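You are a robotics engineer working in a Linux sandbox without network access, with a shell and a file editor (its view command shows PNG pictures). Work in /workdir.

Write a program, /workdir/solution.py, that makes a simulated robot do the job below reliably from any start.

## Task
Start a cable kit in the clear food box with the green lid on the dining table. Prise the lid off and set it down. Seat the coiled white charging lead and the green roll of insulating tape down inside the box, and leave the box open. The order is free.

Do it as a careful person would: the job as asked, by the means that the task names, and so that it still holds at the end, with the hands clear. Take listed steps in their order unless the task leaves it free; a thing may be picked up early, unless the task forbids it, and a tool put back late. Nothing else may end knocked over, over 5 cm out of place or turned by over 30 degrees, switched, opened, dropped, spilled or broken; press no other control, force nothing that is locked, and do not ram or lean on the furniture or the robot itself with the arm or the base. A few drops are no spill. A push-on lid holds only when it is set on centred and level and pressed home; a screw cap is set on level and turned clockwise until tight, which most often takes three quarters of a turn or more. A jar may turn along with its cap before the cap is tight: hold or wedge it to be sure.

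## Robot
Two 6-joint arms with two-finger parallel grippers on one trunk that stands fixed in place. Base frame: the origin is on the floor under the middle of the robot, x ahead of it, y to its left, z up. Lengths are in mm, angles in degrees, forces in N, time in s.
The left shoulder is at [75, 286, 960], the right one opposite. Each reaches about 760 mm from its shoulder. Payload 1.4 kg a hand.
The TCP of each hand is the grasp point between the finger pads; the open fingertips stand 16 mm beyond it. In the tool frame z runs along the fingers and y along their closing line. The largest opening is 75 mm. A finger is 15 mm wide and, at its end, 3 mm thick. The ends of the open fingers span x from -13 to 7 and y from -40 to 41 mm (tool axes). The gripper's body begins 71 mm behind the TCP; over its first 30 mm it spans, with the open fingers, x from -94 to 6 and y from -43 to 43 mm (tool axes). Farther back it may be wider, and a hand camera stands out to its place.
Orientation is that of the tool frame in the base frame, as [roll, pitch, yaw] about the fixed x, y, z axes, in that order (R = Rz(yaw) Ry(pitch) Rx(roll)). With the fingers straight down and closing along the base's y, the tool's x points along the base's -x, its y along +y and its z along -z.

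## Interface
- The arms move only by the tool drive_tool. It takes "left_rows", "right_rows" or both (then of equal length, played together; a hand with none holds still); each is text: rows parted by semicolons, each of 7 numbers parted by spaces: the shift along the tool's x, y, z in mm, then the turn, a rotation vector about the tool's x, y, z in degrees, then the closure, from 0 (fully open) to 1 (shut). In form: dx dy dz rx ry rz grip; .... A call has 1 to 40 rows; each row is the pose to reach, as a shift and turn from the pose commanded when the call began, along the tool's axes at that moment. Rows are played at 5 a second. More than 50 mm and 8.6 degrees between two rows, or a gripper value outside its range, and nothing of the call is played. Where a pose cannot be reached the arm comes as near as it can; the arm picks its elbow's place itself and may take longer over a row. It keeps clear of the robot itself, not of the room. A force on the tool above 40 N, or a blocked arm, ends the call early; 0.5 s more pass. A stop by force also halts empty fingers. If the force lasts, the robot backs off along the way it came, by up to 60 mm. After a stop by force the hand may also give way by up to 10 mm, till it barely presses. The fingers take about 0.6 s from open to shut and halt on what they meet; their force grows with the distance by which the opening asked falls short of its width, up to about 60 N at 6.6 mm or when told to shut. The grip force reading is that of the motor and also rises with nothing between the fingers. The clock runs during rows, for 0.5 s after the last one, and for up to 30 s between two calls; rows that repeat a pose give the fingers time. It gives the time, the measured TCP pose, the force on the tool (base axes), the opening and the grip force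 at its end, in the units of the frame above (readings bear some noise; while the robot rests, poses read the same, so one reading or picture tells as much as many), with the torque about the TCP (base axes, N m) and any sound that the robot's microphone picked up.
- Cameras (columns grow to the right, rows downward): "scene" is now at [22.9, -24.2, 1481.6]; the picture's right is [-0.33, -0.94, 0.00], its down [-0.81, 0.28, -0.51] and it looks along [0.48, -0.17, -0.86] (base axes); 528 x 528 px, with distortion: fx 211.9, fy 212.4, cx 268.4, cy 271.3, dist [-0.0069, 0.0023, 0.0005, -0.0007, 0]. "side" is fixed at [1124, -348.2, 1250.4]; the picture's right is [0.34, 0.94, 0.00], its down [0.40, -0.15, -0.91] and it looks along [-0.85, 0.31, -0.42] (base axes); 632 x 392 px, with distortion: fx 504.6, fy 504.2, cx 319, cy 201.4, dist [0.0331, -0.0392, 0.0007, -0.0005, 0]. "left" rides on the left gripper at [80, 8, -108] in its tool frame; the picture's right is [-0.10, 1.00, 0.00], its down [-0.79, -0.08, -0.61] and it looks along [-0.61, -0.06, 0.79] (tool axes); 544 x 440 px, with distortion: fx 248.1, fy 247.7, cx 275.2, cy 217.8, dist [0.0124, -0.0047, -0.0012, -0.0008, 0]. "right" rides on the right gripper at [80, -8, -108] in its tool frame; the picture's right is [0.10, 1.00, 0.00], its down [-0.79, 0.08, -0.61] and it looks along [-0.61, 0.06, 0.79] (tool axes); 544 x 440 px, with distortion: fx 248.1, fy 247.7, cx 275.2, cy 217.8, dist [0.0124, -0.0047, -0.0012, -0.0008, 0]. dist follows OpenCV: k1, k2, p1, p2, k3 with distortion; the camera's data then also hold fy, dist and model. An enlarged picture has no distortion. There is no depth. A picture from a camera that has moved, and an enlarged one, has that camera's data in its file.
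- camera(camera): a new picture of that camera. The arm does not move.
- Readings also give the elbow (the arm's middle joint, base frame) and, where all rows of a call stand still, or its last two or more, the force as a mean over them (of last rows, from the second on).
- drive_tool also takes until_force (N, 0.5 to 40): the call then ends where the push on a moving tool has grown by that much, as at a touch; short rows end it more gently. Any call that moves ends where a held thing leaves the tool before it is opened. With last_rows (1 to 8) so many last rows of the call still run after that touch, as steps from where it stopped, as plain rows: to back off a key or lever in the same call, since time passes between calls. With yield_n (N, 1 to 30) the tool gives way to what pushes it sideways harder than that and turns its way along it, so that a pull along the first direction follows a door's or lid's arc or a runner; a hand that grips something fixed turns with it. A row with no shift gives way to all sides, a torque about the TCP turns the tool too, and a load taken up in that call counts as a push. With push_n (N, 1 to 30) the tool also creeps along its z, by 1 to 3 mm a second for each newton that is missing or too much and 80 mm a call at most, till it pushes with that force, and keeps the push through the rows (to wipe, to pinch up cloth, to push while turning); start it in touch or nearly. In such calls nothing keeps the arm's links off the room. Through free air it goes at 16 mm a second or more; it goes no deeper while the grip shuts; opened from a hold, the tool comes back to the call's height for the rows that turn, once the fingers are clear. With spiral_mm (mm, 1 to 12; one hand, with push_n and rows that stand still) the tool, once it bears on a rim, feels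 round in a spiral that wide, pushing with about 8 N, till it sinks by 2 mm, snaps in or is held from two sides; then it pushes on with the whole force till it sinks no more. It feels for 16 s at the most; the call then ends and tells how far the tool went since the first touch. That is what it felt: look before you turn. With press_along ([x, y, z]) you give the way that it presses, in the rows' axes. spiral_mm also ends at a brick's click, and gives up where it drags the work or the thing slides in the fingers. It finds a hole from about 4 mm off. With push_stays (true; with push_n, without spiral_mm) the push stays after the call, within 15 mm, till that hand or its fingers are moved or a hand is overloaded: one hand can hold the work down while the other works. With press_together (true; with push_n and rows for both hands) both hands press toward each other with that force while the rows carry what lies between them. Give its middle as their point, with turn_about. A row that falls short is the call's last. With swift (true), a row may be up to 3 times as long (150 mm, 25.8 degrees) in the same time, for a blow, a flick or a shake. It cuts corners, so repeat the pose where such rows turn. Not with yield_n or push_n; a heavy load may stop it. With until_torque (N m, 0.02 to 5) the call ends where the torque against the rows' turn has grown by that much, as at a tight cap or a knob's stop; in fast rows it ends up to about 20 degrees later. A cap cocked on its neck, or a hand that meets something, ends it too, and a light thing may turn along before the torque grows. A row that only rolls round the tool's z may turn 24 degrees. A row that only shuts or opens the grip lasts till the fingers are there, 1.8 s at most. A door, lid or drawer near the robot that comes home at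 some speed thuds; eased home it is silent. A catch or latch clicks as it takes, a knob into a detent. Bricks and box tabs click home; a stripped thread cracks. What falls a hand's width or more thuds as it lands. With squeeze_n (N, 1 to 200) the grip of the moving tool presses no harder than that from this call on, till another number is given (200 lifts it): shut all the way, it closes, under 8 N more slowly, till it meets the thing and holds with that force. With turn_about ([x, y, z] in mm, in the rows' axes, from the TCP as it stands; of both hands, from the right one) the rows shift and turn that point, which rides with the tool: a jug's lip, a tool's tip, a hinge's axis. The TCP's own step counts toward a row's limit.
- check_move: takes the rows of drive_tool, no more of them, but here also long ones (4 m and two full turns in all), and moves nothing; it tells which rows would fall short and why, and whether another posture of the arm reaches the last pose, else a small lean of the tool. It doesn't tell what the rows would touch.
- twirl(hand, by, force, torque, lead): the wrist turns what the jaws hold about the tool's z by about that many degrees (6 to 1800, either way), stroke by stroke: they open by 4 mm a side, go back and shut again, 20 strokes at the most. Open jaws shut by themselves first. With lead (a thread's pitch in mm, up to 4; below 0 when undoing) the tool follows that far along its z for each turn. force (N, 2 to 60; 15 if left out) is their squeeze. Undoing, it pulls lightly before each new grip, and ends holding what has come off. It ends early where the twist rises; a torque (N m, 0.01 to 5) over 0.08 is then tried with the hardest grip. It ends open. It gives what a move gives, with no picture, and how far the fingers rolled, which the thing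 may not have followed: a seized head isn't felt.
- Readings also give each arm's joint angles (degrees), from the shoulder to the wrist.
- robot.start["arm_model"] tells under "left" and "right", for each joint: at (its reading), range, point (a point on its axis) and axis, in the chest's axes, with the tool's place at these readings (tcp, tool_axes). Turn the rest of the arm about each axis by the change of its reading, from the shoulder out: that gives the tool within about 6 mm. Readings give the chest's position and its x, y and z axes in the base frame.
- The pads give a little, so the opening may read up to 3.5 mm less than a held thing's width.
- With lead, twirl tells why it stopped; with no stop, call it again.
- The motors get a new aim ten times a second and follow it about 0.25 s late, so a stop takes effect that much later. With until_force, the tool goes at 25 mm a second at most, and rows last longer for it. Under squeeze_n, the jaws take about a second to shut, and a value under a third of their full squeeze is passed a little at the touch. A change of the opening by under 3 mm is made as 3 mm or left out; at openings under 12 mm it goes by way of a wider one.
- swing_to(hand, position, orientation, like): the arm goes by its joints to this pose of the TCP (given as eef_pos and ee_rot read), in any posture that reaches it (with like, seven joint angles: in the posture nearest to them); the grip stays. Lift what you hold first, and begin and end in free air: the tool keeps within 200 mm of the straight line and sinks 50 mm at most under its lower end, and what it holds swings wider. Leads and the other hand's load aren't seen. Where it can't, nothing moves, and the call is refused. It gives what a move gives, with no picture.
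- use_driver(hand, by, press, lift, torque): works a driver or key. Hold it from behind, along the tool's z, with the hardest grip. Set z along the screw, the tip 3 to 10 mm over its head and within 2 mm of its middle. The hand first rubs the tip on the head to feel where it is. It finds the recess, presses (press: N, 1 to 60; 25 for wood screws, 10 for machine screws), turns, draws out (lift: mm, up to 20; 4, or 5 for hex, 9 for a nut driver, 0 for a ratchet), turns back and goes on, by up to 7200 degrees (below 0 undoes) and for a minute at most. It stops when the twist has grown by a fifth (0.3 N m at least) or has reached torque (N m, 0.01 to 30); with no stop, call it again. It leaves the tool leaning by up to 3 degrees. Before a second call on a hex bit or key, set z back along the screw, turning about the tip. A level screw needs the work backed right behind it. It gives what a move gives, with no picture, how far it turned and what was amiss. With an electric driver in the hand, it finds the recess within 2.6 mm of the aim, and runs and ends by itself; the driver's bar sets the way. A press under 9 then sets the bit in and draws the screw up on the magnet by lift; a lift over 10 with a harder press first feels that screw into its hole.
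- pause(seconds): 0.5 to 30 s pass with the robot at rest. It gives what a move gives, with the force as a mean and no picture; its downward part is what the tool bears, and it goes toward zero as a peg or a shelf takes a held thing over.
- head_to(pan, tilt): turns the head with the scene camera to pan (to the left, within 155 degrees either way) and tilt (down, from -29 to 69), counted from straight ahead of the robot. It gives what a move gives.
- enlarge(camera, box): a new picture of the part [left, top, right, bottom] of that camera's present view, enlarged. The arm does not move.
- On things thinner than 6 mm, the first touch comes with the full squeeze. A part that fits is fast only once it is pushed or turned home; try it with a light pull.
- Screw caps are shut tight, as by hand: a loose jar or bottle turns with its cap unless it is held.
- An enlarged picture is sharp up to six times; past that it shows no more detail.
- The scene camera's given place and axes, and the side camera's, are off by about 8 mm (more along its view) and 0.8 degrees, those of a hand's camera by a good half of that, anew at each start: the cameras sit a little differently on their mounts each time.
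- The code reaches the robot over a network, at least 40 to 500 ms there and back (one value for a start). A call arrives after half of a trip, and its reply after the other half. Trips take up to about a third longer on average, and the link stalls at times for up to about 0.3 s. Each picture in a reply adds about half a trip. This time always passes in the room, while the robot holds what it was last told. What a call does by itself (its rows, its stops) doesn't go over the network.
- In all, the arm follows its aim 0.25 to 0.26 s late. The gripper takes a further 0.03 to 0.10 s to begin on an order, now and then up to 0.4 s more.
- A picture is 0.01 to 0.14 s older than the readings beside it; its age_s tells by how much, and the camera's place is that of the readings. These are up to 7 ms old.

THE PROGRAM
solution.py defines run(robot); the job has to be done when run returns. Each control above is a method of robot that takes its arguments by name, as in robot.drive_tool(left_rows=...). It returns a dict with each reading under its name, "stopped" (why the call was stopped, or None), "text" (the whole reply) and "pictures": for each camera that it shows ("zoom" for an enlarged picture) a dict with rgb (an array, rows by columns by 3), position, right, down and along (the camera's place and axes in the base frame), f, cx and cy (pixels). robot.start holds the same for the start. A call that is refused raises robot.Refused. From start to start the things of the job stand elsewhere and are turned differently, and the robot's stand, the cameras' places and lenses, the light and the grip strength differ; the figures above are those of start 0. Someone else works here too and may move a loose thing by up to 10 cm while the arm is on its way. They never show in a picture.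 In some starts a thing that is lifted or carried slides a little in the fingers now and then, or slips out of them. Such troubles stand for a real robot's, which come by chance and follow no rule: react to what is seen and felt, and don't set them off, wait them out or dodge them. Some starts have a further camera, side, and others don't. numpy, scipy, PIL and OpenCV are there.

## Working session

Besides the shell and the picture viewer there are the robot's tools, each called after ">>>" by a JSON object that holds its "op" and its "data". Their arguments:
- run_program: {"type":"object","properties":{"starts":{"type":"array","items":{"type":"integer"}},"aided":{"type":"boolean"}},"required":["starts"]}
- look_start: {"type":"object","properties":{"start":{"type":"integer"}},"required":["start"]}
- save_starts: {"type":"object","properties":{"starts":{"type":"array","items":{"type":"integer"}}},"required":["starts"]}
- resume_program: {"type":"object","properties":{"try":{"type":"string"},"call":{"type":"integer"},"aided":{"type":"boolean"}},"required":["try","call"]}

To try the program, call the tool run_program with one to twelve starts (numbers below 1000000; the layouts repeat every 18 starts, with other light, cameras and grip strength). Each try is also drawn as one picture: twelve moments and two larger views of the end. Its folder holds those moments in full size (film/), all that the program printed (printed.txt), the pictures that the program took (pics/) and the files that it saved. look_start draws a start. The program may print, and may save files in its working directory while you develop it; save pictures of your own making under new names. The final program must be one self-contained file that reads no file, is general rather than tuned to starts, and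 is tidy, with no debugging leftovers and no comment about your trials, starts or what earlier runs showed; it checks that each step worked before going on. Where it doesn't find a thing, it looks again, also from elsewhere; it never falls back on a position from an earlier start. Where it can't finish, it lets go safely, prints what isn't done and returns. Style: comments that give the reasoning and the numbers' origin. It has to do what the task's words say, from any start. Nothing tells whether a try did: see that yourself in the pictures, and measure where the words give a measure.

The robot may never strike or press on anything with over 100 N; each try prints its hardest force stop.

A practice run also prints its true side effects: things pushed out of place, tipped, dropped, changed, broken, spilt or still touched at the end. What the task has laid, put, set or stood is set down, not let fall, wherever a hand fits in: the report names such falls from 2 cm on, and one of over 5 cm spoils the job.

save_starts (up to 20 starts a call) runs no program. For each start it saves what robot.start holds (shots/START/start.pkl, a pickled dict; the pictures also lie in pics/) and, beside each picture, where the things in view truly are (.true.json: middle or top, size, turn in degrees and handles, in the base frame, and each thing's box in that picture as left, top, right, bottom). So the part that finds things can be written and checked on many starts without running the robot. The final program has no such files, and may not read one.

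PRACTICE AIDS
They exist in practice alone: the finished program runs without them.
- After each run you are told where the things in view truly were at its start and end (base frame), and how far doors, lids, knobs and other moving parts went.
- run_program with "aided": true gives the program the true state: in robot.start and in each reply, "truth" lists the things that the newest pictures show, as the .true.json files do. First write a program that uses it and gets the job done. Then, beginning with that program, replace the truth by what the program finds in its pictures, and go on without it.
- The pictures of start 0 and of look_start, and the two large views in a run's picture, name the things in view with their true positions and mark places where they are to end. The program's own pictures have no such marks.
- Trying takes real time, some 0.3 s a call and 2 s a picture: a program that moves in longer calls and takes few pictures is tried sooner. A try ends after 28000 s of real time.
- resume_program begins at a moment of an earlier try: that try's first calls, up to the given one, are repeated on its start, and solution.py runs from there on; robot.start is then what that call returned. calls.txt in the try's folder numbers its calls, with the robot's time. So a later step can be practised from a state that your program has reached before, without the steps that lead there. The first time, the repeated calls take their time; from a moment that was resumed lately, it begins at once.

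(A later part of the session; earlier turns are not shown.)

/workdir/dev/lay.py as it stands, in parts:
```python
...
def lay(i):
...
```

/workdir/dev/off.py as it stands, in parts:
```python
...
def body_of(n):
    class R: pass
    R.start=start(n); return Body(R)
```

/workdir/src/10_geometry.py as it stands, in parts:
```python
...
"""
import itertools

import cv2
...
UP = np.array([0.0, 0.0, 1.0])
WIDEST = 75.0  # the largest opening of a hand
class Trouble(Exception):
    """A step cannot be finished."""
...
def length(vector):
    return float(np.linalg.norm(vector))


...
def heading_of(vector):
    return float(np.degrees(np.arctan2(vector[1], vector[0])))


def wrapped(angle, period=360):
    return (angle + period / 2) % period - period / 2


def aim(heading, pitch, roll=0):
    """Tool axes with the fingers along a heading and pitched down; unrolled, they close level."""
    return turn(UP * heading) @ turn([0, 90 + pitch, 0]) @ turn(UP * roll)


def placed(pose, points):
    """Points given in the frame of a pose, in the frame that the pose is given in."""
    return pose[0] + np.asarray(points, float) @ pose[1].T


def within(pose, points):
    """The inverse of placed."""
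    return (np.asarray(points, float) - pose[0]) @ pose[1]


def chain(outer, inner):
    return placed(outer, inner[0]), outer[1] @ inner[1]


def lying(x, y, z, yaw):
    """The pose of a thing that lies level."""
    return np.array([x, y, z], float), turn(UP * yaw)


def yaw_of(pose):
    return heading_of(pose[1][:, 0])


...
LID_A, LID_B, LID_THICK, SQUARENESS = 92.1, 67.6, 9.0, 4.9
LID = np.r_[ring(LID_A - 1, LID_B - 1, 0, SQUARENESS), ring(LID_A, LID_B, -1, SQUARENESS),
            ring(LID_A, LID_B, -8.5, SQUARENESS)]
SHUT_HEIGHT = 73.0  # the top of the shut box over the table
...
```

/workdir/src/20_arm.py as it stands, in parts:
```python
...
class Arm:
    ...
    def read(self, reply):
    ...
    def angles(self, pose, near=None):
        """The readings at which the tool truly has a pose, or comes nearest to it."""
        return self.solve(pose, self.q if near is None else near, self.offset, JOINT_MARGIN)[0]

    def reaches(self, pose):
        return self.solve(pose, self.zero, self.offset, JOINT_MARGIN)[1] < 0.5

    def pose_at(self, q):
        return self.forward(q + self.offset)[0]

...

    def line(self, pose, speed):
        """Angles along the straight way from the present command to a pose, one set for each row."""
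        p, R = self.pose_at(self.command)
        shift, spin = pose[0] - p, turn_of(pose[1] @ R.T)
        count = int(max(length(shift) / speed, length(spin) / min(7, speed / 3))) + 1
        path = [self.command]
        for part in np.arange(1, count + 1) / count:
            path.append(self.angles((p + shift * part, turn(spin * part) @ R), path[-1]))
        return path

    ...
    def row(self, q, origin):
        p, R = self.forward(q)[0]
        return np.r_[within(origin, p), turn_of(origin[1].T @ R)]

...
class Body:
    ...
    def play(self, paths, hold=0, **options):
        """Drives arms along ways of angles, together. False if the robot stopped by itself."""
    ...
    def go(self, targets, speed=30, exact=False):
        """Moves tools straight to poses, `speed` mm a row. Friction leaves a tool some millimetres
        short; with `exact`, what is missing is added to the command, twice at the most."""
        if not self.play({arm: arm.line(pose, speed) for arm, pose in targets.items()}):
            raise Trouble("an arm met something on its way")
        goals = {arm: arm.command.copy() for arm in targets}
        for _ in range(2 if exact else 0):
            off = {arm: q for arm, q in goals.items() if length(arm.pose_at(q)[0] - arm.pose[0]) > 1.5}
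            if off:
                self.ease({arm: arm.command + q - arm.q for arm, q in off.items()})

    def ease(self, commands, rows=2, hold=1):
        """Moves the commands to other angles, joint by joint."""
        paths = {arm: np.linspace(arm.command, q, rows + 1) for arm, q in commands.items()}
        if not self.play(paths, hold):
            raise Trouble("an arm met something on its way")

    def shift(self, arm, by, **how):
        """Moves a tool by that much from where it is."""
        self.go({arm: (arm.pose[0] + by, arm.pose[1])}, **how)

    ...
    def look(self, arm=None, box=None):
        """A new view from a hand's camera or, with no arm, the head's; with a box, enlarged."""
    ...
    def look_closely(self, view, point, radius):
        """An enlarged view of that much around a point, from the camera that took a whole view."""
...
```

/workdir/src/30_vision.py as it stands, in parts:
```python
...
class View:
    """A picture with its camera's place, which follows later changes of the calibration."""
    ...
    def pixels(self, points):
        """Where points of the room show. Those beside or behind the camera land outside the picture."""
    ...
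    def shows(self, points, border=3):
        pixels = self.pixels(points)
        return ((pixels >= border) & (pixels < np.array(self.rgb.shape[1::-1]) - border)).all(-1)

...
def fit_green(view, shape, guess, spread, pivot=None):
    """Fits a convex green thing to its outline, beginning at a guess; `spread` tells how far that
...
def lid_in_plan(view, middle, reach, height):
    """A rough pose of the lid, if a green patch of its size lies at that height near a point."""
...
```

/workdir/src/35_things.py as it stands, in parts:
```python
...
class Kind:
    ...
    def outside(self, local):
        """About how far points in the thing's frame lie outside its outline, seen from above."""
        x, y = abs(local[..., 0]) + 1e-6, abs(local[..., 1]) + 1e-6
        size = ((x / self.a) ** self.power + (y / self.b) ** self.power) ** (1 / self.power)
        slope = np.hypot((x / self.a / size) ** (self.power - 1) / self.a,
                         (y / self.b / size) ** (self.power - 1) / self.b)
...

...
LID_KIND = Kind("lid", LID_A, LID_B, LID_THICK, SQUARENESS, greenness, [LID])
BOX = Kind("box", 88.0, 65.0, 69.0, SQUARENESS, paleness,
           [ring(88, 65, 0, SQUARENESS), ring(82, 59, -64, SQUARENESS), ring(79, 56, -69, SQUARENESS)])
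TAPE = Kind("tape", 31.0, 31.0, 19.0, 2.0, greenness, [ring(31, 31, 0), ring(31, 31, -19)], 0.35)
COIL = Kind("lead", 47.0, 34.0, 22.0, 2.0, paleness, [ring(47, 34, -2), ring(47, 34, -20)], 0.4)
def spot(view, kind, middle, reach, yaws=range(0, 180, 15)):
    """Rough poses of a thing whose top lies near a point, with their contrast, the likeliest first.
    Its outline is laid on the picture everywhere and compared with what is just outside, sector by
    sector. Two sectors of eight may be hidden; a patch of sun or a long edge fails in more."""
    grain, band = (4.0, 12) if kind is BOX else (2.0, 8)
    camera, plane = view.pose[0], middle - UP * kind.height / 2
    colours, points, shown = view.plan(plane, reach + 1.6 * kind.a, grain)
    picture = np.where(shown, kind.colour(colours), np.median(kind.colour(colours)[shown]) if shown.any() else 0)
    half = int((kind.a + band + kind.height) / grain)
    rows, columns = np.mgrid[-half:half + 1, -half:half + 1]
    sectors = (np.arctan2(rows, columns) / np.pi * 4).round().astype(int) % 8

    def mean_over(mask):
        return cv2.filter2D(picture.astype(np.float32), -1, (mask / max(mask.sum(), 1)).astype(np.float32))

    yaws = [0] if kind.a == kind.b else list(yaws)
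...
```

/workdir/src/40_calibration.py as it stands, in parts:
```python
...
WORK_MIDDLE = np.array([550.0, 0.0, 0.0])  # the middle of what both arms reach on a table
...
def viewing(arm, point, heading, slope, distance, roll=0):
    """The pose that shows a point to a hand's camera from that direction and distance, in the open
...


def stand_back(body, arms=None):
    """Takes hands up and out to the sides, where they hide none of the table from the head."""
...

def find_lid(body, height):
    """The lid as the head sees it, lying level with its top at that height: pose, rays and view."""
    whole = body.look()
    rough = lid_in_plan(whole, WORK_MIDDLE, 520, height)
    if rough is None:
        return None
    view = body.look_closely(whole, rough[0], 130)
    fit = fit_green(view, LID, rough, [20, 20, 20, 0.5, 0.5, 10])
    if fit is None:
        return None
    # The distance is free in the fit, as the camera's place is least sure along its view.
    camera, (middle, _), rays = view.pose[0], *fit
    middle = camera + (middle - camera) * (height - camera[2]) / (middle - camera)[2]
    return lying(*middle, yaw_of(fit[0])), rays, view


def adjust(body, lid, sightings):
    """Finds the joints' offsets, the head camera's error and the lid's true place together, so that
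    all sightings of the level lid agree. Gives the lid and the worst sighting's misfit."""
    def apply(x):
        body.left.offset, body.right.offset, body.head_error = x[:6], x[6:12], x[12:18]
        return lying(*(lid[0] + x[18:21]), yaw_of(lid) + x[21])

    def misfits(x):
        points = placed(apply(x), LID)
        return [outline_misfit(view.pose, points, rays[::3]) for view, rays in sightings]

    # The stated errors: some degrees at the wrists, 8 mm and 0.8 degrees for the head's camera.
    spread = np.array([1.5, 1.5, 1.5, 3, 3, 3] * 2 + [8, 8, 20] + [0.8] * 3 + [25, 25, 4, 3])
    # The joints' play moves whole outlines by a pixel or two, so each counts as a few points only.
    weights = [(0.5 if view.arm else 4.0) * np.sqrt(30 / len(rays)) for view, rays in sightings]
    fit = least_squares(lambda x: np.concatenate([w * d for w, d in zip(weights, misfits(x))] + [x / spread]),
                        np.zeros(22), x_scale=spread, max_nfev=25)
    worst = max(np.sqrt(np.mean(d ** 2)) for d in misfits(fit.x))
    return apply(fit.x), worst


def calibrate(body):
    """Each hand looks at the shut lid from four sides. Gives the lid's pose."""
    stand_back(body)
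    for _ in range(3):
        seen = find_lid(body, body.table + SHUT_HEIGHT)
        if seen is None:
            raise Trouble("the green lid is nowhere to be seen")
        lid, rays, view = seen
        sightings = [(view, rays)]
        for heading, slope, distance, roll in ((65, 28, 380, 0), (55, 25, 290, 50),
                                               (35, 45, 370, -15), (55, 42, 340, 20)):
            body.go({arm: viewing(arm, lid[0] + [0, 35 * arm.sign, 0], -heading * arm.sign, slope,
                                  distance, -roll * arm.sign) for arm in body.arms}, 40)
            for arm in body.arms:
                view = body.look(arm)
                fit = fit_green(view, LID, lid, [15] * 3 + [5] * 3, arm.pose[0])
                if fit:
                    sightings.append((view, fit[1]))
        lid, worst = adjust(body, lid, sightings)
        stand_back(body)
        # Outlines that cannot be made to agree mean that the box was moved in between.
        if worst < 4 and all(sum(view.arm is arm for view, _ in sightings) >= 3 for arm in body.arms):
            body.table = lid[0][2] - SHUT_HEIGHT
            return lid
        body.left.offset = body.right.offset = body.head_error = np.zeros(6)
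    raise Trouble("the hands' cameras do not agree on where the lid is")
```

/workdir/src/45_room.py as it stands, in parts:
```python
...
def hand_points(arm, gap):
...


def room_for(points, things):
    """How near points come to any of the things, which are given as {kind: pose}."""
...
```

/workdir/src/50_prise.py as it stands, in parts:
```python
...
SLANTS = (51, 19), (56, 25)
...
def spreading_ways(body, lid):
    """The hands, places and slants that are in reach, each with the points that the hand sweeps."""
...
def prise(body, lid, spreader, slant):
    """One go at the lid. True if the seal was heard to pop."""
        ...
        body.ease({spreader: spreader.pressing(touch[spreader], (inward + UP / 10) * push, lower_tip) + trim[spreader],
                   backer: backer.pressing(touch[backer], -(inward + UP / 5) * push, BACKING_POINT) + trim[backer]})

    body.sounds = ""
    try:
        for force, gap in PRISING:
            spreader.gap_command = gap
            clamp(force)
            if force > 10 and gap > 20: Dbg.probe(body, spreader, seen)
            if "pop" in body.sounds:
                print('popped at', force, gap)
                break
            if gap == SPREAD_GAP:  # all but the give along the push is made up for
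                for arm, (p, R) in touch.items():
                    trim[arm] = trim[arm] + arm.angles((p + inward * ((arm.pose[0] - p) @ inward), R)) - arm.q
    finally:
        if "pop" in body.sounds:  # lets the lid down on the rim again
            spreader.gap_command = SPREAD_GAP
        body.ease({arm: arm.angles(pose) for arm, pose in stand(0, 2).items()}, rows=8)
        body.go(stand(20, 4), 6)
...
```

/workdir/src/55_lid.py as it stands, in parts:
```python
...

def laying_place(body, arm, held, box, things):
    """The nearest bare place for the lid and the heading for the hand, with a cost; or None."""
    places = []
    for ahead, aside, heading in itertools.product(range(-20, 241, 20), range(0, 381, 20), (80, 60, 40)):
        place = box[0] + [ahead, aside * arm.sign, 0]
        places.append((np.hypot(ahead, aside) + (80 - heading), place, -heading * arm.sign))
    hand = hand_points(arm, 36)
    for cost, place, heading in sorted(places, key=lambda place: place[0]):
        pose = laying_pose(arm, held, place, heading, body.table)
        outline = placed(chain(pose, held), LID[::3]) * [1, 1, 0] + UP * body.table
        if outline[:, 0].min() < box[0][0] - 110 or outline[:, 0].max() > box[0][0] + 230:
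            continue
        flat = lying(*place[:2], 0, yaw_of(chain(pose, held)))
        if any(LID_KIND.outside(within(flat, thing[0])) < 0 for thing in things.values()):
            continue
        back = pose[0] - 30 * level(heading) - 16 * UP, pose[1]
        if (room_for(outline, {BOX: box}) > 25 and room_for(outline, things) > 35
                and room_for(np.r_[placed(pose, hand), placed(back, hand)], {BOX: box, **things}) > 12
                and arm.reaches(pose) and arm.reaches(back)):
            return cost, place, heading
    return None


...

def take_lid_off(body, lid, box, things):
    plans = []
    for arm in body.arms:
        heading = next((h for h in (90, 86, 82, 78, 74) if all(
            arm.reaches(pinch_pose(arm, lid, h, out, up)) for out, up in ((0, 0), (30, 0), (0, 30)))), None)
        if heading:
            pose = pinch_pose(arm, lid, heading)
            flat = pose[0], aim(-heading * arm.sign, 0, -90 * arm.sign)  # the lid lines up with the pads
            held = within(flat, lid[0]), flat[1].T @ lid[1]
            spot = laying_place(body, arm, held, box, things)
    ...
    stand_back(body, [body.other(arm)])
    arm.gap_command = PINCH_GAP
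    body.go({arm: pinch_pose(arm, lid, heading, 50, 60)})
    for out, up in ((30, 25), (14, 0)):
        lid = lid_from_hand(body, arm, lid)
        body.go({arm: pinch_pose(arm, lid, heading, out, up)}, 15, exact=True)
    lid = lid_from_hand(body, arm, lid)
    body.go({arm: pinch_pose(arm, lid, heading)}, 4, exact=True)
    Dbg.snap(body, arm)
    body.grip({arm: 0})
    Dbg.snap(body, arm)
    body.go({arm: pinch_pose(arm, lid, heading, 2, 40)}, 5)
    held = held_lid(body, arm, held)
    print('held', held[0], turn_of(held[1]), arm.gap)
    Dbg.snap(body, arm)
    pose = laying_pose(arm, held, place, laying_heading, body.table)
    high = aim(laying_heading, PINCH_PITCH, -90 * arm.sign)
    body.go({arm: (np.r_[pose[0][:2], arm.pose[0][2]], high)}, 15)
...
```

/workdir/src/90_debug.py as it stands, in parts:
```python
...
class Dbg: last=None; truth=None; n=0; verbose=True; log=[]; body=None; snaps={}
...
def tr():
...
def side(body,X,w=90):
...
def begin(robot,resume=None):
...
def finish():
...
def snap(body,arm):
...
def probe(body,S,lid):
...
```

View /workdir/pics/t.png

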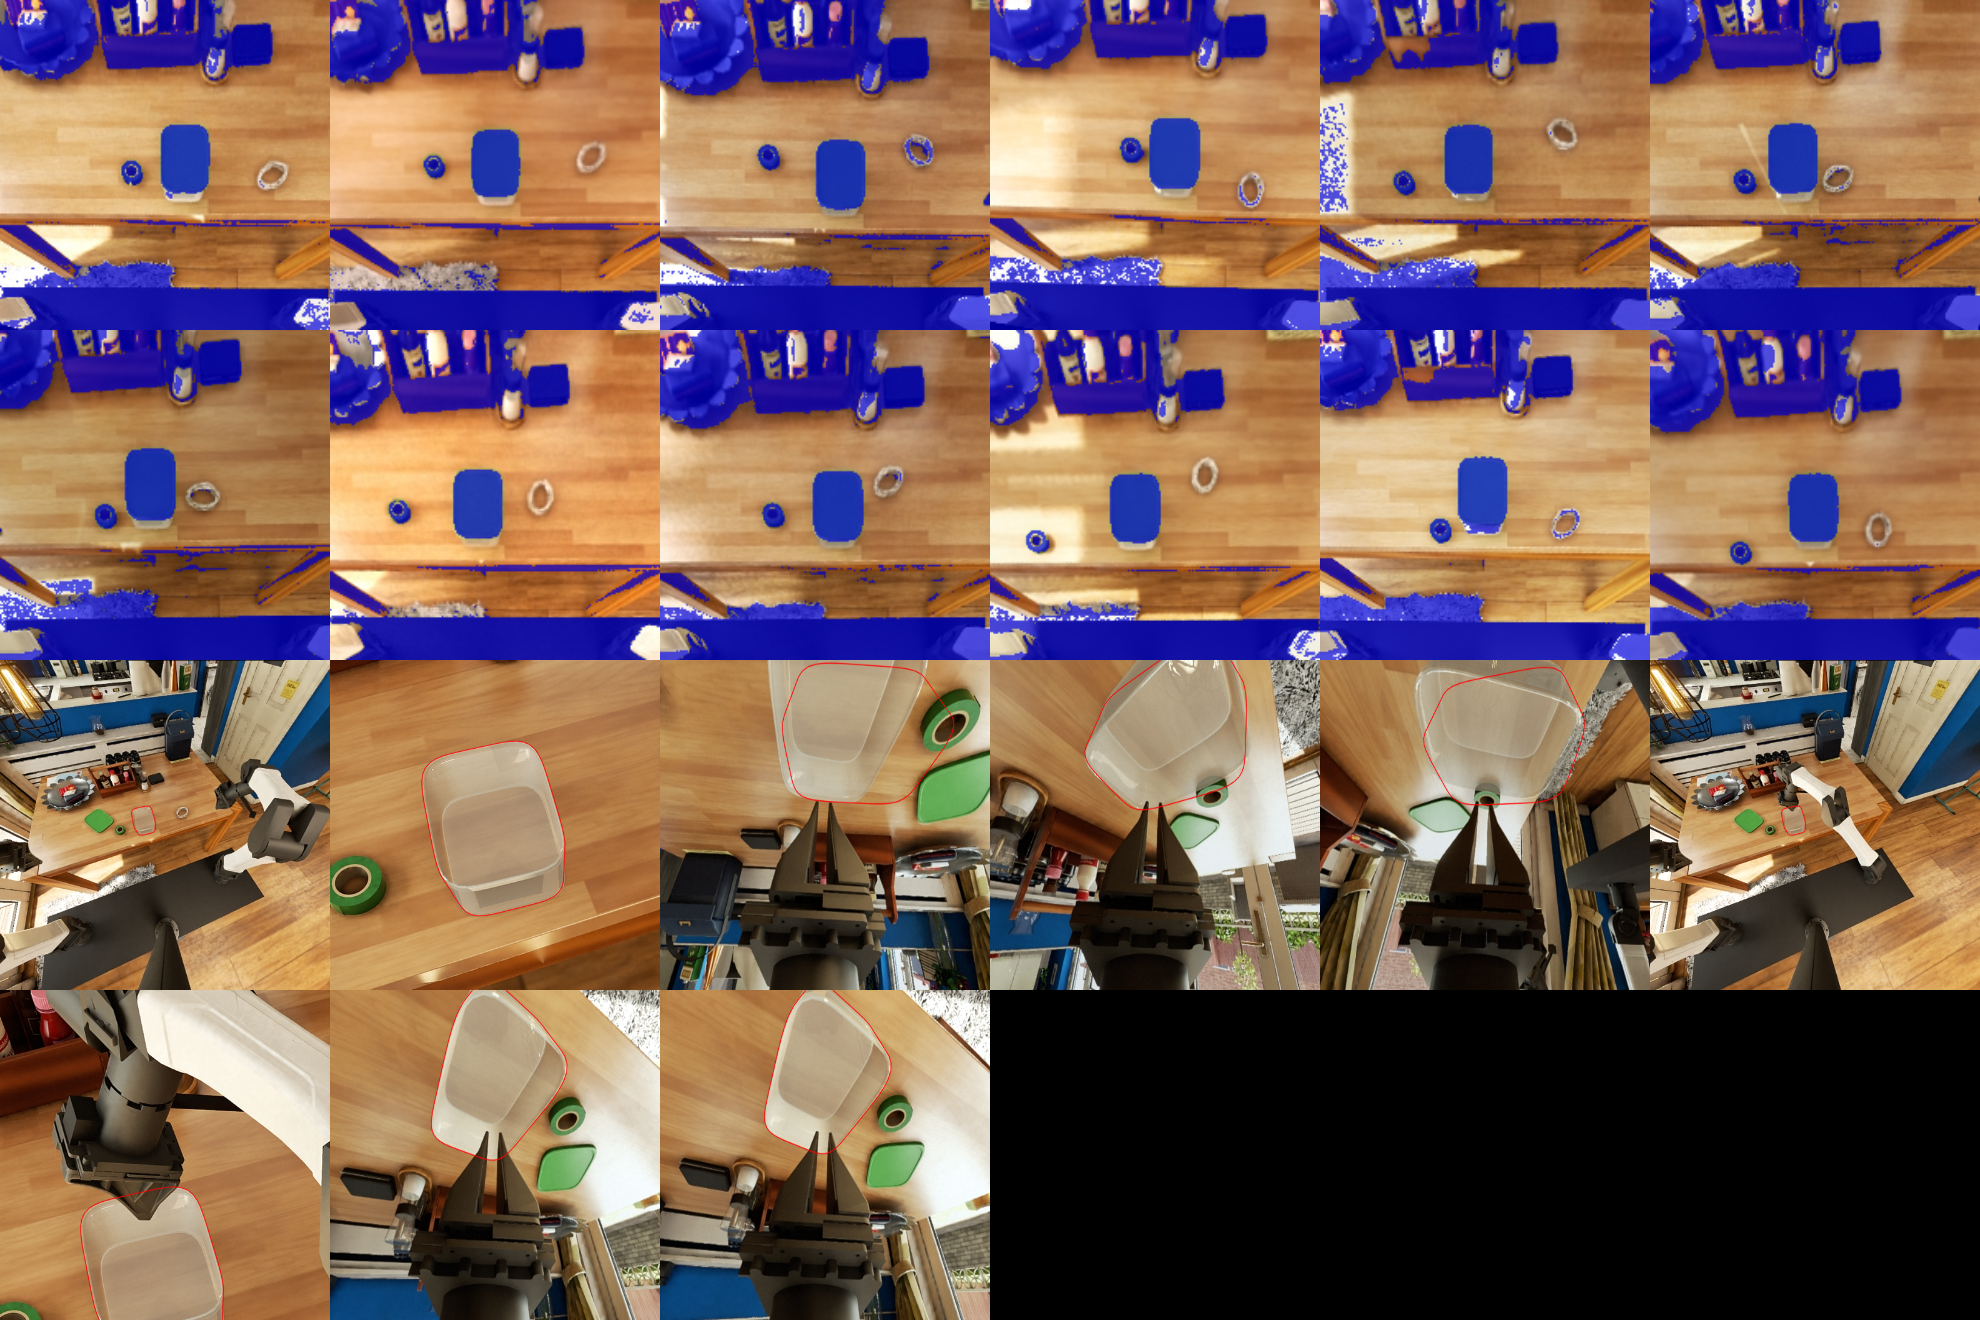

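```bash
cd /workdir/src; python3 - <<'E'
s=open('35_things.py').read()
s=s.replace("""    grain, band = (4.0, 12) if kind is BOX else (2.0, 8)
    camera, plane = view.pose[0], middle - UP * kind.height / 2
""","""    camera, plane = view.pose[0], middle - UP * kind.height / 2
    grain, band = (4.0, 12) if kind is BOX else (np.clip(length(plane - camera) / view.focal, 2, 3), 8)
""")
s+='''def locate(view, kind, middle, reach, yaws=range(0, 180, 15)):
    """The level pose of a thing whose top lies near a point, or None if it does not show there."""
    # The head is too far off to judge a small thing's height, which is known anyway.
    spread = [8, 8, 4, 1.5, 1.5, 10] if view.arm else [8, 8, 0.5, 0.3, 0.3, 10]
    for _, rough in spot(view, kind, middle, reach, yaws)[:2]:
        pose, share = fit_edges(view, kind, rough, spread)
        if share > 0.55:
            return lying(*pose[0], yaw_of(pose))
    return None


'''
open('35_things.py','w').write(s)

s=open('20_arm.py').read()
s=s.replace('''    def shift(self, arm, by, **how):''','''    def creep(self, arm, pose, speed=5):
        """A short, straight move into possible contact. The command keeps the lead that friction
        needs, and makes up 6 mm more at the most. Gives how far the tool ends above the pose."""
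        lead, goal = arm.command - arm.q, arm.angles(pose)
        if not self.play({arm: np.array(arm.line(pose, speed, arm.q)) + lead}, hold=1):
            raise Trouble("an arm met something on its way")
        miss = length(pose[0] - arm.pose[0])
        if miss > 1.5:
            self.ease({arm: arm.command + (goal - arm.q) * min(1, 6 / miss)})
        return arm.pose[0][2] - pose[0][2]

    def shift(self, arm, by, **how):''')
s=s.replace('''    def line(self, pose, speed):
        """Angles along the straight way from the present command to a pose, one set for each row."""
        p, R = self.pose_at(self.command)''','''    def line(self, pose, speed, start):
        """Angles along the straight way from the angles `start` to a pose, one set for each row."""
        p, R = self.pose_at(start)''').replace("        path = [self.command]\n        for part","        path = [start]\n        for part").replace("arm.line(pose, speed) for arm","arm.line(pose, speed, arm.command) for arm")
open('20_arm.py','w').write(s)

s=open('45_room.py').read()
s+='''def room_inside(box, points):
    """How near each set of points comes to the wall of the open box, on their way straight down."""
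    local = within(box, points)
    out, depth = BOX.outside(local), -local[..., 2]
    # The wall is 2 mm thick and leans inward by 6 mm on its way down.
    return np.maximum(np.where(out > -1, out, -out - 2 - 0.09 * depth), -depth).min(-1)


'''
open('45_room.py','w').write(s)

open('48_scene.py','w').write('''# ---------------------------------------------------------------- what lies where

FLOOR = 4.0  # the box's floor over the table
ITEMS = COIL, TAPE  # in the order of packing: the wide grip on the lead needs the box empty


class Scene:
    """The poses of box, lid and items, as the head last saw them."""

    def __init__(self, body, lid):
        self.body = body
        self.poses = {LID_KIND: lid}
        self.covered, self.sealed = True, True
        # Colour does not tell the table from the wooden floor, so nothing is put nearer to the
        # robot than the box has shown the table to reach.
        self.nearest = placed(lid, LID)[:, 0].min() - 20
        self.whole = None

    def survey(self):
        stand_back(self.body)
        self.whole = self.body.look()
        self.see_lid()
        if not self.covered:
            self.poses[BOX] = self.search(BOX)
        for kind in ITEMS:
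            self.poses[kind] = self.search(kind)

    def see_lid(self):
        table = self.body.table
        seen = find_lid(self.body, self.whole, (table + SHUT_HEIGHT, table + LID_THICK))
        if seen is None:
            raise Trouble("the green lid is nowhere to be seen")
        lid = self.poses[LID_KIND] = seen[0]
        self.covered = lid[0][2] > table + 40
        if self.covered:
            self.poses[BOX] = lying(*lid[0][:2], table + BOX.height, yaw_of(lid))

    def search(self, kind):
        """Looks where a thing last was, then at whatever is like it on the table, then from the sides."""
        body, top = self.body, self.body.table + kind.height

        def places():
            if kind in self.poses:
                yield self.poses[kind][0], 120
            for _, rough in spot(self.whole, kind, WORK_MIDDLE + top * UP, 480):
                yield rough[0], 30

        for place, reach in places():
            place = np.r_[place[:2], top]
            view = body.look_closely(self.whole, place, reach + 1.5 * kind.a)
            pose = locate(view, kind, place, reach)
            if pose is not None and kind in ITEMS and self.in_box(pose):
                pose = locate(view, kind, pose[0] + FLOOR * UP, 10) or pose
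            if pose is not None:
                return pose
        middle = np.r_[self.poses[BOX][0][:2], top]
        for ahead, arm in itertools.product((40, -40), body.arms):
            body.go({arm: viewing(arm, middle + [ahead, 90 * arm.sign, 0], -50 * arm.sign, 60, 340)}, 40)
            pose = locate(body.look(arm), kind, middle + [0, 90 * arm.sign, 0], 260)
            stand_back(body, [arm])
            if pose is not None:
                return pose
        raise Trouble(f"the {kind.name} is nowhere to be seen")

    def in_box(self, pose):
        return not self.covered and BOX.outside(within(self.poses[BOX], pose[0])) < -15

    def holds(self, kind):
        return kind in self.poses and self.in_box(self.poses[kind])

    def others(self, *kinds):
        return {kind: pose for kind, pose in self.poses.items() if kind not in kinds}

    def confirm_box(self):
        """Looks past the arms at the open box, just before a hand goes into it."""
        box = self.poses[BOX]
        view = self.body.look_closely(self.whole, box[0] - 35 * UP, 170)
        seen, share = fit_edges(view, BOX, box, [4, 4, 0.5, 0.3, 0.3, 4])
        if share < 0.4 or length(seen[0] - box[0]) > 5:
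            raise Trouble("the box is not where it was seen")

    def bare(self, points):
        """Whether the table shows its wood under all these points. Sunlit wood is burnt out."""
        points = points * [1, 1, 0] + self.body.table * UP
        if points[:, 0].min() < self.nearest or not self.whole.shows(points).all():
            return False
        columns, rows = self.whole.pixels(points).astype(int).T
        r, g, b = self.whole.rgb[rows, columns].astype(float).T
        wood = (r > 0.6 * np.median(r)) & (g > 0.5 * r) & (g < 1.03 * r) & ((b < 0.85 * r) | (r > 235))
        for kind, pose in self.poses.items():  # known things are kept clear of by their poses
            outline = cv2.convexHull(self.whole.pixels(placed(pose, kind.shape)).astype(np.float32))
            wood[~wood] = [cv2.pointPolygonTest(outline, (float(u), float(v)), True) > -2
                           for u, v in zip(columns[~wood], rows[~wood])]
        return wood.mean() > 0.97


''')

s=open('40_calibration.py').read()
a=s.index('def find_lid'); b=s.index('def adjust')
s=s[:a]+'''def find_lid(body, whole, heights):
    """The level lid as the head sees it, its top at one of these heights: pose, rays and view."""
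    rough = lid_in_plan(whole, WORK_MIDDLE, 520, np.mean(heights))
    if rough is None:
        return None
    view = body.look_closely(whole, rough[0], 130)
    # The distance is free in the fit, as the camera's place is least sure along its view.
    fit = fit_green(view, LID, rough, [30, 30, 30, 0.5, 0.5, 10])
    if fit is None:
        return None
    camera, (middle, _), rays = view.pose[0], *fit
    height = min(heights, key=lambda height: abs(height - middle[2]))
    middle = camera + (middle - camera) * (height - camera[2]) / (middle - camera)[2]
    return lying(*middle, yaw_of(fit[0])), rays, view


'''+s[b:]
s=s.replace("find_lid(body, body.table + SHUT_HEIGHT)","find_lid(body, body.look(), [body.table + SHUT_HEIGHT])")
open('40_calibration.py','w').write(s)

open('60_items.py','w').write('''# ---------------------------------------------------------------- moving the items

# The lead is gripped from outside across its narrow side. The tape is gripped by its wall, with one
# finger in the hole: that keeps the hand slim enough for the corner that the lead leaves free.
OPENING = {COIL: WIDEST, TAPE: 34.0}
HELD_WIDTH = {COIL: 66.0, TAPE: 15.0}
ASIDE = {COIL: 0.0, TAPE: 22.0}  # from the middle between the fingers to the item's middle
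HEADINGS = range(-105, 106, 15)
PITCHES = 68, 60, 76, 52, 44, 36  # the steeper, the more room in the box; the flatter, the more reach
CARRYING = BOX.height + 20  # how far an item is lifted
CLEAR = 7.0  # what calibration and friction leave over is about 4 mm


def grip_pose(kind, place, heading, pitch, aside, up=0):
    """The pose at an item with its top at a place, which has the fingertips 5 mm over the ground."""
    axes = aim(heading, pitch)
    return place + up * UP - axes @ [-4.5, aside, 25 - kind.height], axes


def awkwardness(arm, place, heading):
    """How far a heading lies from the arm's own, in degrees."""
    return abs(heading - heading_of(place - arm.points[0]))


def hand_fits(scene, arm, kind, pose, gap):
    """Whether a hand reaches a pose at an item and can come straight down to it."""
    points, box = placed(pose, hand_points(arm, gap)), scene.poses[BOX]
    if scene.in_box(pose):
        room = min(room_inside(box, points), room_for(points, scene.others(kind, BOX)))
    else:
        room = room_for(points, scene.others(kind))
    return room > CLEAR and arm.reaches(pose) and arm.reaches((pose[0] + 30 * UP, pose[1]))


def picking_heading(scene, arm, kind, pose, pitch, aside, toward):
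    """The heading at which an item can be gripped and then turned to another heading, or None."""
    if kind is COIL:
        headings = [wrapped(yaw_of(pose) + half) + slant for half in (0, 180) for slant in (0, 12, -12)]
    else:
        headings = sorted(HEADINGS, key=lambda h: awkwardness(arm, pose[0], h) + abs(h - toward))
    return next((h for h in headings if abs(h) < 115 and abs(h - toward) < 160 and hand_fits(
        scene, arm, kind, grip_pose(kind, pose[0], h, pitch, aside), OPENING[kind])), None)


def seats(scene, kind, others):
    """The ways to set an item on the box's floor beside the others, the roomiest first: room, arm,
    the item's place, and the grip's heading, pitch and offset."""
    box = scene.poses[BOX]
    grid = placed(box, [(x, y, kind.height + FLOOR - BOX.height)
                        for x in range(-48, 49, 3) for y in range(-27, 28, 3)])

    def rooms(places, points):
        points = places[:, None] + points[points[:, 2] + places[0, 2] < box[0][2] + 15]
        return np.min([room_inside(box, points)] + [
            np.maximum(other.outside(within(pose, points)), points[..., 2] - pose[0][2]).min(1)
            for other, pose in others.items()], 0)

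    ways = []
    for heading in HEADINGS:
        own = rooms(grid, placed(lying(0, 0, 0, heading), kind.shape[::3]))
        best = np.argsort(-own)[:60]
        for arm, pitch, aside in itertools.product(scene.body.arms, PITCHES, {ASIDE[kind], -ASIDE[kind]}):
            hand = placed(grip_pose(kind, 0, heading, pitch, aside), hand_points(arm, HELD_WIDTH[kind] + 8))
            room = np.minimum(own[best], rooms(grid[best], hand))
            if room.max() > 2:
                ways.append((room.max(), arm, grid[best][room.argmax()], heading, pitch, aside))
    ways.sort(key=lambda way: awkwardness(*way[1:4]) / 60 - min(way[0], 12))
    return [way for way in ways if way[1].reaches(grip_pose(kind, *way[2:]))]


def packing_way(scene, kind, pose, ways):
    """The first of the seats that the item can be picked up for, with the heading and pitch of that.
    Pitches 8 degrees apart still do: the item's high edge then settles by a centimetre."""
    tried = set()
    for way in ways:
        room, arm, _, heading, pitch, aside = way
        if room < min(ways[0][0], CLEAR) - 1:
            continue
        for picking_pitch in (pitch, pitch - 8):
            if (arm, picking_pitch, aside, heading > 0) not in tried:
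                tried.add((arm, picking_pitch, aside, heading > 0))
                picking = picking_heading(scene, arm, kind, pose, picking_pitch, aside, heading)
                if picking is not None:
                    return way, picking, picking_pitch
    return None


def close_in(scene, arm, kind, heading, pitch, aside):
    """Brings a hand to a centimetre over an item, by its own camera. Gives the item's pose."""
    body, pose = scene.body, scene.poses[kind]
    body.go({arm: grip_pose(kind, pose[0], heading, pitch, aside, CARRYING + 25)}, 40)
    for up in (70, kind.height + 8, kind.height + 5):
        body.go({arm: grip_pose(kind, pose[0], heading, pitch, aside, up)}, 20, exact=up < 70)
        seen = locate(body.look(arm), kind, pose[0], 20, [yaw_of(pose)])
        if seen is None or length(seen[0] - pose[0]) > 18:
            raise Trouble(f"the {kind.name} is not where it was seen")
        pose = seen
    return pose


def check_hold(arm, kind):
    if abs(arm.gap - HELD_WIDTH[kind]) > 7:
        raise Trouble(f"the {kind.name} is not in the hand")


def held_item(body, arm, kind, expected):
    """An item's pose in the hand, in which it may have slid. Where its outline does not stand out
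    from what is behind it, the pose last seen is kept."""
    check_hold(arm, kind)
    pose, share = fit_edges(body.look(arm), kind, chain(arm.pose, expected), [5, 5, 5, 4, 4, 6])
    return (within(arm.pose, pose[0]), arm.pose[1].T @ pose[1]) if share > 0.55 else expected


def setting_pose(kind, held, axes, place, ground):
    """The pose with these axes that has a held item over a place and touching the ground."""
    item = chain((np.zeros(3), axes), held)
    points = placed(item, kind.shape)
    return np.r_[place[:2] - points[:, :2].mean(0), ground - points[:, 2].min()], axes


def let_go(body, arm, kind):
    """Opens just enough and draws the hand straight up."""
    body.grip({arm: min(HELD_WIDTH[kind] + 10, WIDEST)})
    body.creep(arm, (arm.pose[0] + 30 * UP, arm.pose[1]), 8)
    body.shift(arm, (body.table + CARRYING + 35 - arm.pose[0][2]) * UP, speed=15)


def pack(scene, kind, way, picking, picking_pitch):
    """Picks an item up and sets it on the box's floor."""
    body = scene.body
    _, arm, place, heading, pitch, aside = way
    arm.gap_command = OPENING[kind]
    pose = close_in(scene, arm, kind, picking, picking_pitch, aside)
    over, grip = (grip_pose(kind, pose[0], picking, picking_pitch, aside, up) for up in (kind.height + 3, 0))
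    body.creep(arm, over)
    if body.creep(arm, grip) > 7:
        raise Trouble(f"a finger came down on the {kind.name}")
    held = within(arm.pose, pose[0]), arm.pose[1].T @ pose[1]
    body.grip({arm: 0}, 40)
    try:
        check_hold(arm, kind)
        body.go({arm: (grip[0] + 25 * UP, grip[1])}, 8)
        held = held_item(body, arm, kind, held)
        body.go({arm: (grip[0] + CARRYING * UP, grip[1])}, 15)
        check_hold(arm, kind)
        axes = aim(heading, pitch)
        body.go({arm: setting_pose(kind, held, axes, place, body.table + CARRYING)}, 20)
        held = held_item(body, arm, kind, held)
        scene.confirm_box()
        for height in (BOX.height + 5, 35):
            body.go({arm: setting_pose(kind, held, axes, place, body.table + height)}, 8, exact=True)
            check_hold(arm, kind)
        if body.creep(arm, setting_pose(kind, held, axes, place, body.table + FLOOR - 1), 4) > 10:
            raise Trouble(f"the {kind.name} does not go down to the box's floor")
    except Trouble:
        if abs(arm.gap - HELD_WIDTH[kind]) <= 7:  # back to where it lay, which is known to be free
            body.shift(arm, (grip[0][2] + CARRYING - arm.pose[0][2]) * UP, speed=12)
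            body.go({arm: (grip[0] + CARRYING * UP, grip[1])}, 20)
            body.go({arm: (grip[0] + 15 * UP, grip[1])}, 12, exact=True)
            body.creep(arm, setting_pose(kind, held, grip[1], pose[0], body.table - 1), 4)
        raise
    finally:
        let_go(body, arm, kind)
    scene.poses[kind] = lying(*place, heading)


def sliding_way(scene, kind, goal):
    """The arm, heading and pitch with which shut fingers can draw an item to a place, or None."""
    start = scene.poses[kind][0]
    ways = itertools.product(scene.body.arms, HEADINGS, PITCHES)
    for arm, heading, pitch in sorted(ways, key=lambda way: awkwardness(way[0], start, way[1]) + abs(
            way[2] - 64) + length(start - way[0].points[0]) / 4):
        if all(hand_fits(scene, arm, kind, grip_pose(kind, place, heading, pitch, 0), 0)
               for place in np.linspace(start, goal, 4)):
            return arm, heading, pitch
    return None


def slide(scene, kind, goal, arm, heading, pitch):
    """Sets shut fingers into the middle of an item, where they catch or bear on it, and draws it."""
    body, start = scene.body, scene.poses[kind][0]
    arm.gap_command = 0
    if scene.holds(kind):
        body.go({arm: grip_pose(kind, start, heading, pitch, 0, CARRYING + 10)}, 40)
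        scene.confirm_box()
        body.go({arm: grip_pose(kind, start, heading, pitch, 0, kind.height + 5)}, 12, exact=True)
    else:
        start = close_in(scene, arm, kind, heading, pitch, 0)[0]
    body.creep(arm, grip_pose(kind, start, heading, pitch, 0, kind.height - 13))
    body.creep(arm, (arm.pose[0] + (goal - start) * [1, 1, 0], arm.pose[1]), 8)
    body.go({arm: (arm.pose[0] + 25 * UP, arm.pose[1])}, 8)
    body.shift(arm, 80 * UP, speed=20)
    scene.poses[kind] = goal, scene.poses[kind][1]


def move_aside(scene, kind, suits):
    """Slides an item over the table to the nearest pose that suits."""
    start, axes = scene.poses[kind]
    others, outline = scene.others(kind), kind.shape[::4] @ axes.T
    least = min(room_for(start + outline, others) - 1, 12)
    for shift in sorted(itertools.product(range(-240, 241, 20), repeat=2), key=length):
        # It is drawn 15 mm farther than it has to, as it lags behind the fingers.
        if length(shift) < 1:
            continue
        enough, goal = (start + np.r_[shift, 0] * (1 + more / length(shift)) for more in (0, 15))
        if (room_for(goal + outline, others) > 20
                and all(room_for(place + outline, others) > least for place in np.linspace(start, goal, 12))
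                and scene.bare(goal + outline * 1.3) and suits((enough, axes)) and suits((goal, axes))):
            way = sliding_way(scene, kind, goal)
            if way:
                return slide(scene, kind, goal, *way)
    raise Trouble(f"there is no room to move the {kind.name}")


def make_room_inside(scene, kind, other):
    """Slides the item that is in the box to the end that leaves the best seat for the next one."""
    box, (start, axes) = scene.poses[BOX], scene.poses[other]
    grid = placed(box, [(x, y, within(box, start)[2]) for x in range(-50, 51, 2) for y in range(-28, 29, 2)])
    grid = grid[room_inside(box, grid[:, None] + other.shape[::3] @ axes.T) > 1]
    plans = []
    for corner in placed(box, [(x, y, 0) for x in (-46, 46) for y in (-22, 22)]):
        goal = grid[other.outside((corner - grid) @ axes).argmax()]
        way, ways = sliding_way(scene, other, goal), seats(scene, kind, {other: (goal, axes)})
        if way and ways:
            plans.append((min(ways[0][0], 12) - length(goal - start) / 30, goal, way))
    if not plans:
        raise Trouble(f"there is no room in the box for the {kind.name}")
    _, goal, way = max(plans, key=lambda plan: plan[0])
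    slide(scene, other, goal, *way)


def work_on_item(scene, kind, tries):
    """The next step toward having an item in the box."""
    inside = {other: scene.poses[other] for other in ITEMS if scene.holds(other)}
    ways = seats(scene, kind, inside)
    # What sliding does not gain in two goes is done without.
    if inside and (not ways or (ways[0][0] < CLEAR and tries["room"] < 2)):
        tries["room"] += 1
        return make_room_inside(scene, kind, *inside)
    if not ways:
        raise Trouble(f"no hand reaches into the box with the {kind.name}")
    plan = packing_way(scene, kind, scene.poses[kind], ways)
    if plan:
        return pack(scene, kind, *plan)
    return move_aside(scene, kind, lambda pose: packing_way(scene, kind, pose, ways))


''')

open('70_run.py','w').write('''# ---------------------------------------------------------------- the job

MOST_STEPS = 30  # five steps do it if all goes well


def work_on_seal(scene, tries):
    """Prises the lid, or first slides away what lies in the spreader's way."""
    body, lid = scene.body, scene.poses[LID_KIND]
    items = scene.others(BOX, LID_KIND)
    ways = spreading_ways(body, lid)
    if not ways:
        raise Trouble("the box is out of reach")
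    # A way that has failed gives place to the next, and the flatter slant is the surer one.
    way = min(ways, key=lambda way: 3 * tries[way] + SLANTS.index(way[1]) + 2 * (room_for(ways[way], items) < 10))
    for kind, pose in items.items():
        if kind.room(pose, ways[way]) < 10:
            return move_aside(scene, kind, lambda pose: kind.room(pose, ways[way]) > 15)
    tries[way] += 1
    if not prise(body, lid, *way):
        raise Trouble("the lid's seal has not given")
    scene.sealed = False


def left_to_do(scene):
    jobs = ["take the lid off"] if scene is None or scene.covered else []
    return jobs + [f"seat the {kind.name}" for kind in ITEMS if scene is None or not scene.holds(kind)]


def run(robot):
    body, scene, tries = Body(robot), None, collections.Counter()
    for _ in range(MOST_STEPS):
        try:
            if scene is None:
                calibrate_mounts(body, body.arms)
                scene = Scene(body, calibrate(body))
            # Every step begins with a new look, which is also the check of the step before it.
            scene.survey()
            if not left_to_do(scene):
                print("The lid is off, and the lead and the tape lie in the open box.")
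                return
            if not scene.covered:
                work_on_item(scene, next(kind for kind in ITEMS if not scene.holds(kind)), tries)
            elif scene.sealed:
                work_on_seal(scene, tries)
            else:
                take_lid_off(scene)
        except (Trouble, robot.Refused) as trouble:
            print(f"Looking again: {trouble}.")
    print("Not done:", ", ".join(left_to_do(scene)))
''')
s=open('10_geometry.py').read().replace("import itertools\n","import collections\nimport itertools\n"); open('10_geometry.py','w').write(s)
s=open('55_lid.py').read()
s=s.replace("def take_lid_off(body, lid, box, things):\n","def take_lid_off(scene):\n    body, lid, box, things = scene.body, scene.poses[LID_KIND], scene.poses[BOX], scene.others(BOX, LID_KIND)\n")
s=s.replace("def laying_place(body, arm, held, box, things):","def laying_place(scene, arm, held):").replace("laying_place(body, arm, held, box, things)","laying_place(scene, arm, held)")
s=s.replace("""    places = []
    for ahead""","""    body, box, things = scene.body, scene.poses[BOX], scene.others(BOX, LID_KIND)
    places = []
    for ahead""")
s=s.replace("""        if outline[:, 0].min() < box[0][0] - 110 or outline[:, 0].max() > box[0][0] + 230:
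            continue
""","").replace("                and arm.reaches(pose) and arm.reaches(back)):","                and scene.bare(placed(flat, np.r_[LID[:72:2] * 1.3, LID[:72:4] * 0.7]))\n                and arm.reaches(pose) and arm.reaches(back)):")
s=s.replace("    Dbg.snap(body, arm)\n","")
open('55_lid.py','w').write(s)
s=open('50_prise.py').read().replace("            if force > 10 and gap > 20: Dbg.probe(body, spreader, seen)\n","").replace("                print('popped at', force, gap)\n","")
open('50_prise.py','w').write(s)
E
cat > x20.py <<'E'
# full job with tracing
def traced(name,fmt=None):
    f=globals()[name]
    def g(*a,**k):
        t=time.process_time(); s=Dbg.n
        show=lambda x: x.side if isinstance(x,Arm) else x.name if isinstance(x,Kind) else '('+' '.join(map(show,x))+')' if isinstance(x,tuple) else str(x.round()) if isinstance(x,np.ndarray) and x.ndim==1 else f'{x:.0f}' if isinstance(x,(float,int,np.floating)) else ''
        print(f'>> [{s}]',name,*map(show,a)); r=f(*a,**k); print(f'<< [{Dbg.n}]',name,show(r),tr()); return r
    globals()[name]=g
for n in ('prise','take_lid_off','pack','slide'): traced(n)
_survey=Scene.survey
def survey(self):
    Dbg.scene=self; _survey(self); Dbg.scenes[Dbg.n]=dict(poses={k.name:p for k,p in self.poses.items()},covered=self.covered,sealed=self.sealed,nearest=self.nearest)
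    print(f'[{Dbg.n}] SEEN',' '.join(f'{k.name} {p[0].round().astype(int)} {wrapped(yaw_of(p),180):.0f}' for k,p in self.poses.items()))
Scene.survey=survey; Dbg.scenes={}
_fe=fit_edges
def fit_edges(view,kind,guess,spread,reach=10):
    p,s=_fe(view,kind,guess,spread,reach); Dbg.fits.append((view.n,kind.name,guess,p,s))
    if s<0.7: print(f'   fit {view.n} {kind.name} {s:.2f}',p[0]-guess[0])
    return p,s
Dbg.fits=[]
_run=run; _Body=Body; _cm=calibrate_mounts; _cal=calibrate; _Scene=Scene
RESUME=None
def run(robot):
    global Body,calibrate_mounts,calibrate,Scene
    body=begin(robot,RESUME); Dbg.verbose=None
    Body=lambda r: body
    if RESUME:
        scenes=pickle.load(open(f'/workdir/runs/{RESUME[0]}/scenes.pkl','rb'))[0]; Dbg.scenes={k:v for k,v in scenes.items() if k<=RESUME[1]}; st=scenes[min(k for k in scenes if k>=RESUME[1])]
        calibrate_mounts=lambda *a:None; calibrate=lambda b:st['poses']['lid']
        def Scene(b,l):
            s=_Scene(b,l); s.poses={k:st['poses'][k.name] for k in (LID_KIND,BOX,COIL,TAPE)}; s.covered,s.sealed,s.nearest=st['covered'],st['sealed'],st['nearest']; return s
    try: _run(robot)
    finally: finish(); pickle.dump((Dbg.scenes,Dbg.fits),open('scenes.pkl','wb'))
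E
sed -i 's/^MOST_STEPS = 30/MOST_STEPS = 12/' 70_run.py; ./b.sh x20.py; cd ../dev; cat > r14.py <<'E'
exec(open('/workdir/dev/off.py').read())
import time
from lay import lay
for n in map(int,sys.argv[1:]):
    b=body_of(n); L=lay(n); c=L['food box']['centre']
    s=Scene(b,lying(c[0],c[1],833,0)); s.covered=False; s.whole=View(b,start(n)['pictures']['scene'],None); s.bare=lambda p:p[:,0].min()>s.nearest
    s.poses={BOX:lying(c[0],c[1],829,0),COIL:lying(*L['coiled charging lead']['centre'][:2],782,L['coiled charging lead']['yaw']+84),TAPE:lying(*L['insulating tape']['centre'][:2],779,0)}
    def slide(scene,kind,goal,arm,h,p): print('   slide',kind.name,(goal-scene.poses[kind][0])[:2],arm.side,h,p); scene.poses[kind]=goal,scene.poses[kind][1]
    def pack(scene,kind,way,h,p): print('   pack',kind.name,'%.1f'%way[0],way[1].side,(way[2]-scene.poses[BOX][0])[:2],way[3:],'pick',round(h),p); scene.poses[kind]=lying(*way[2],way[3])
    tries=collections.Counter(); print(n,c)
    for i in range(6):
        k=next((k for k in ITEMS if not s.holds(k)),None)
        if not k: break
        t=time.time()
        try: work_on_item(s,k,tries)
        except Trouble as e: print('  ',e); break
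        if time.time()-t>8: print('   %.0fs'%(time.time()-t))
E
time python3 r14.py 0 4 15 17
```

```text
0 [530.0, -50.0, 795.0]
   pack lead 11.2 right [18.  0.] (75, 68, 0.0) pick -60 68
   slide lead [26.  8.] right 30 68
   15s
   pack tape 12.7 right [-36.  12.] (30, 68, 22.0) pick 30 60
4 [530.0, 50.0, 795.0]
   pack lead 9.7 right [0. 0.] (90, 52, 0.0) pick 44 52
   slide lead [44.  8.] left -30 68
   15s
   pack tape 12.7 left [-36. -12.] (-30, 68, -22.0) pick -30 68
15 [580.0, -50.0, 795.0]
   pack lead 9.7 right [0. 0.] (90, 52, 0.0) pick -26 52
   slide lead [44.  8.] right 45 52
   14s
   pack tape 11.3 left [-30. -15.] (-15, 60, -22.0) pick -15 60
17 [530.0, 0.0, 795.0]
   pack lead 9.7 right [0. 0.] (90, 52, 0.0) pick 33 44
   slide lead [44.  8.] left -30 60
   12s
   pack tape 12.7 left [-36. -12.] (-30, 68, -22.0) pick -30 68
real	1m13.617s
user	1m13.107s
sys	0m0.472s
```

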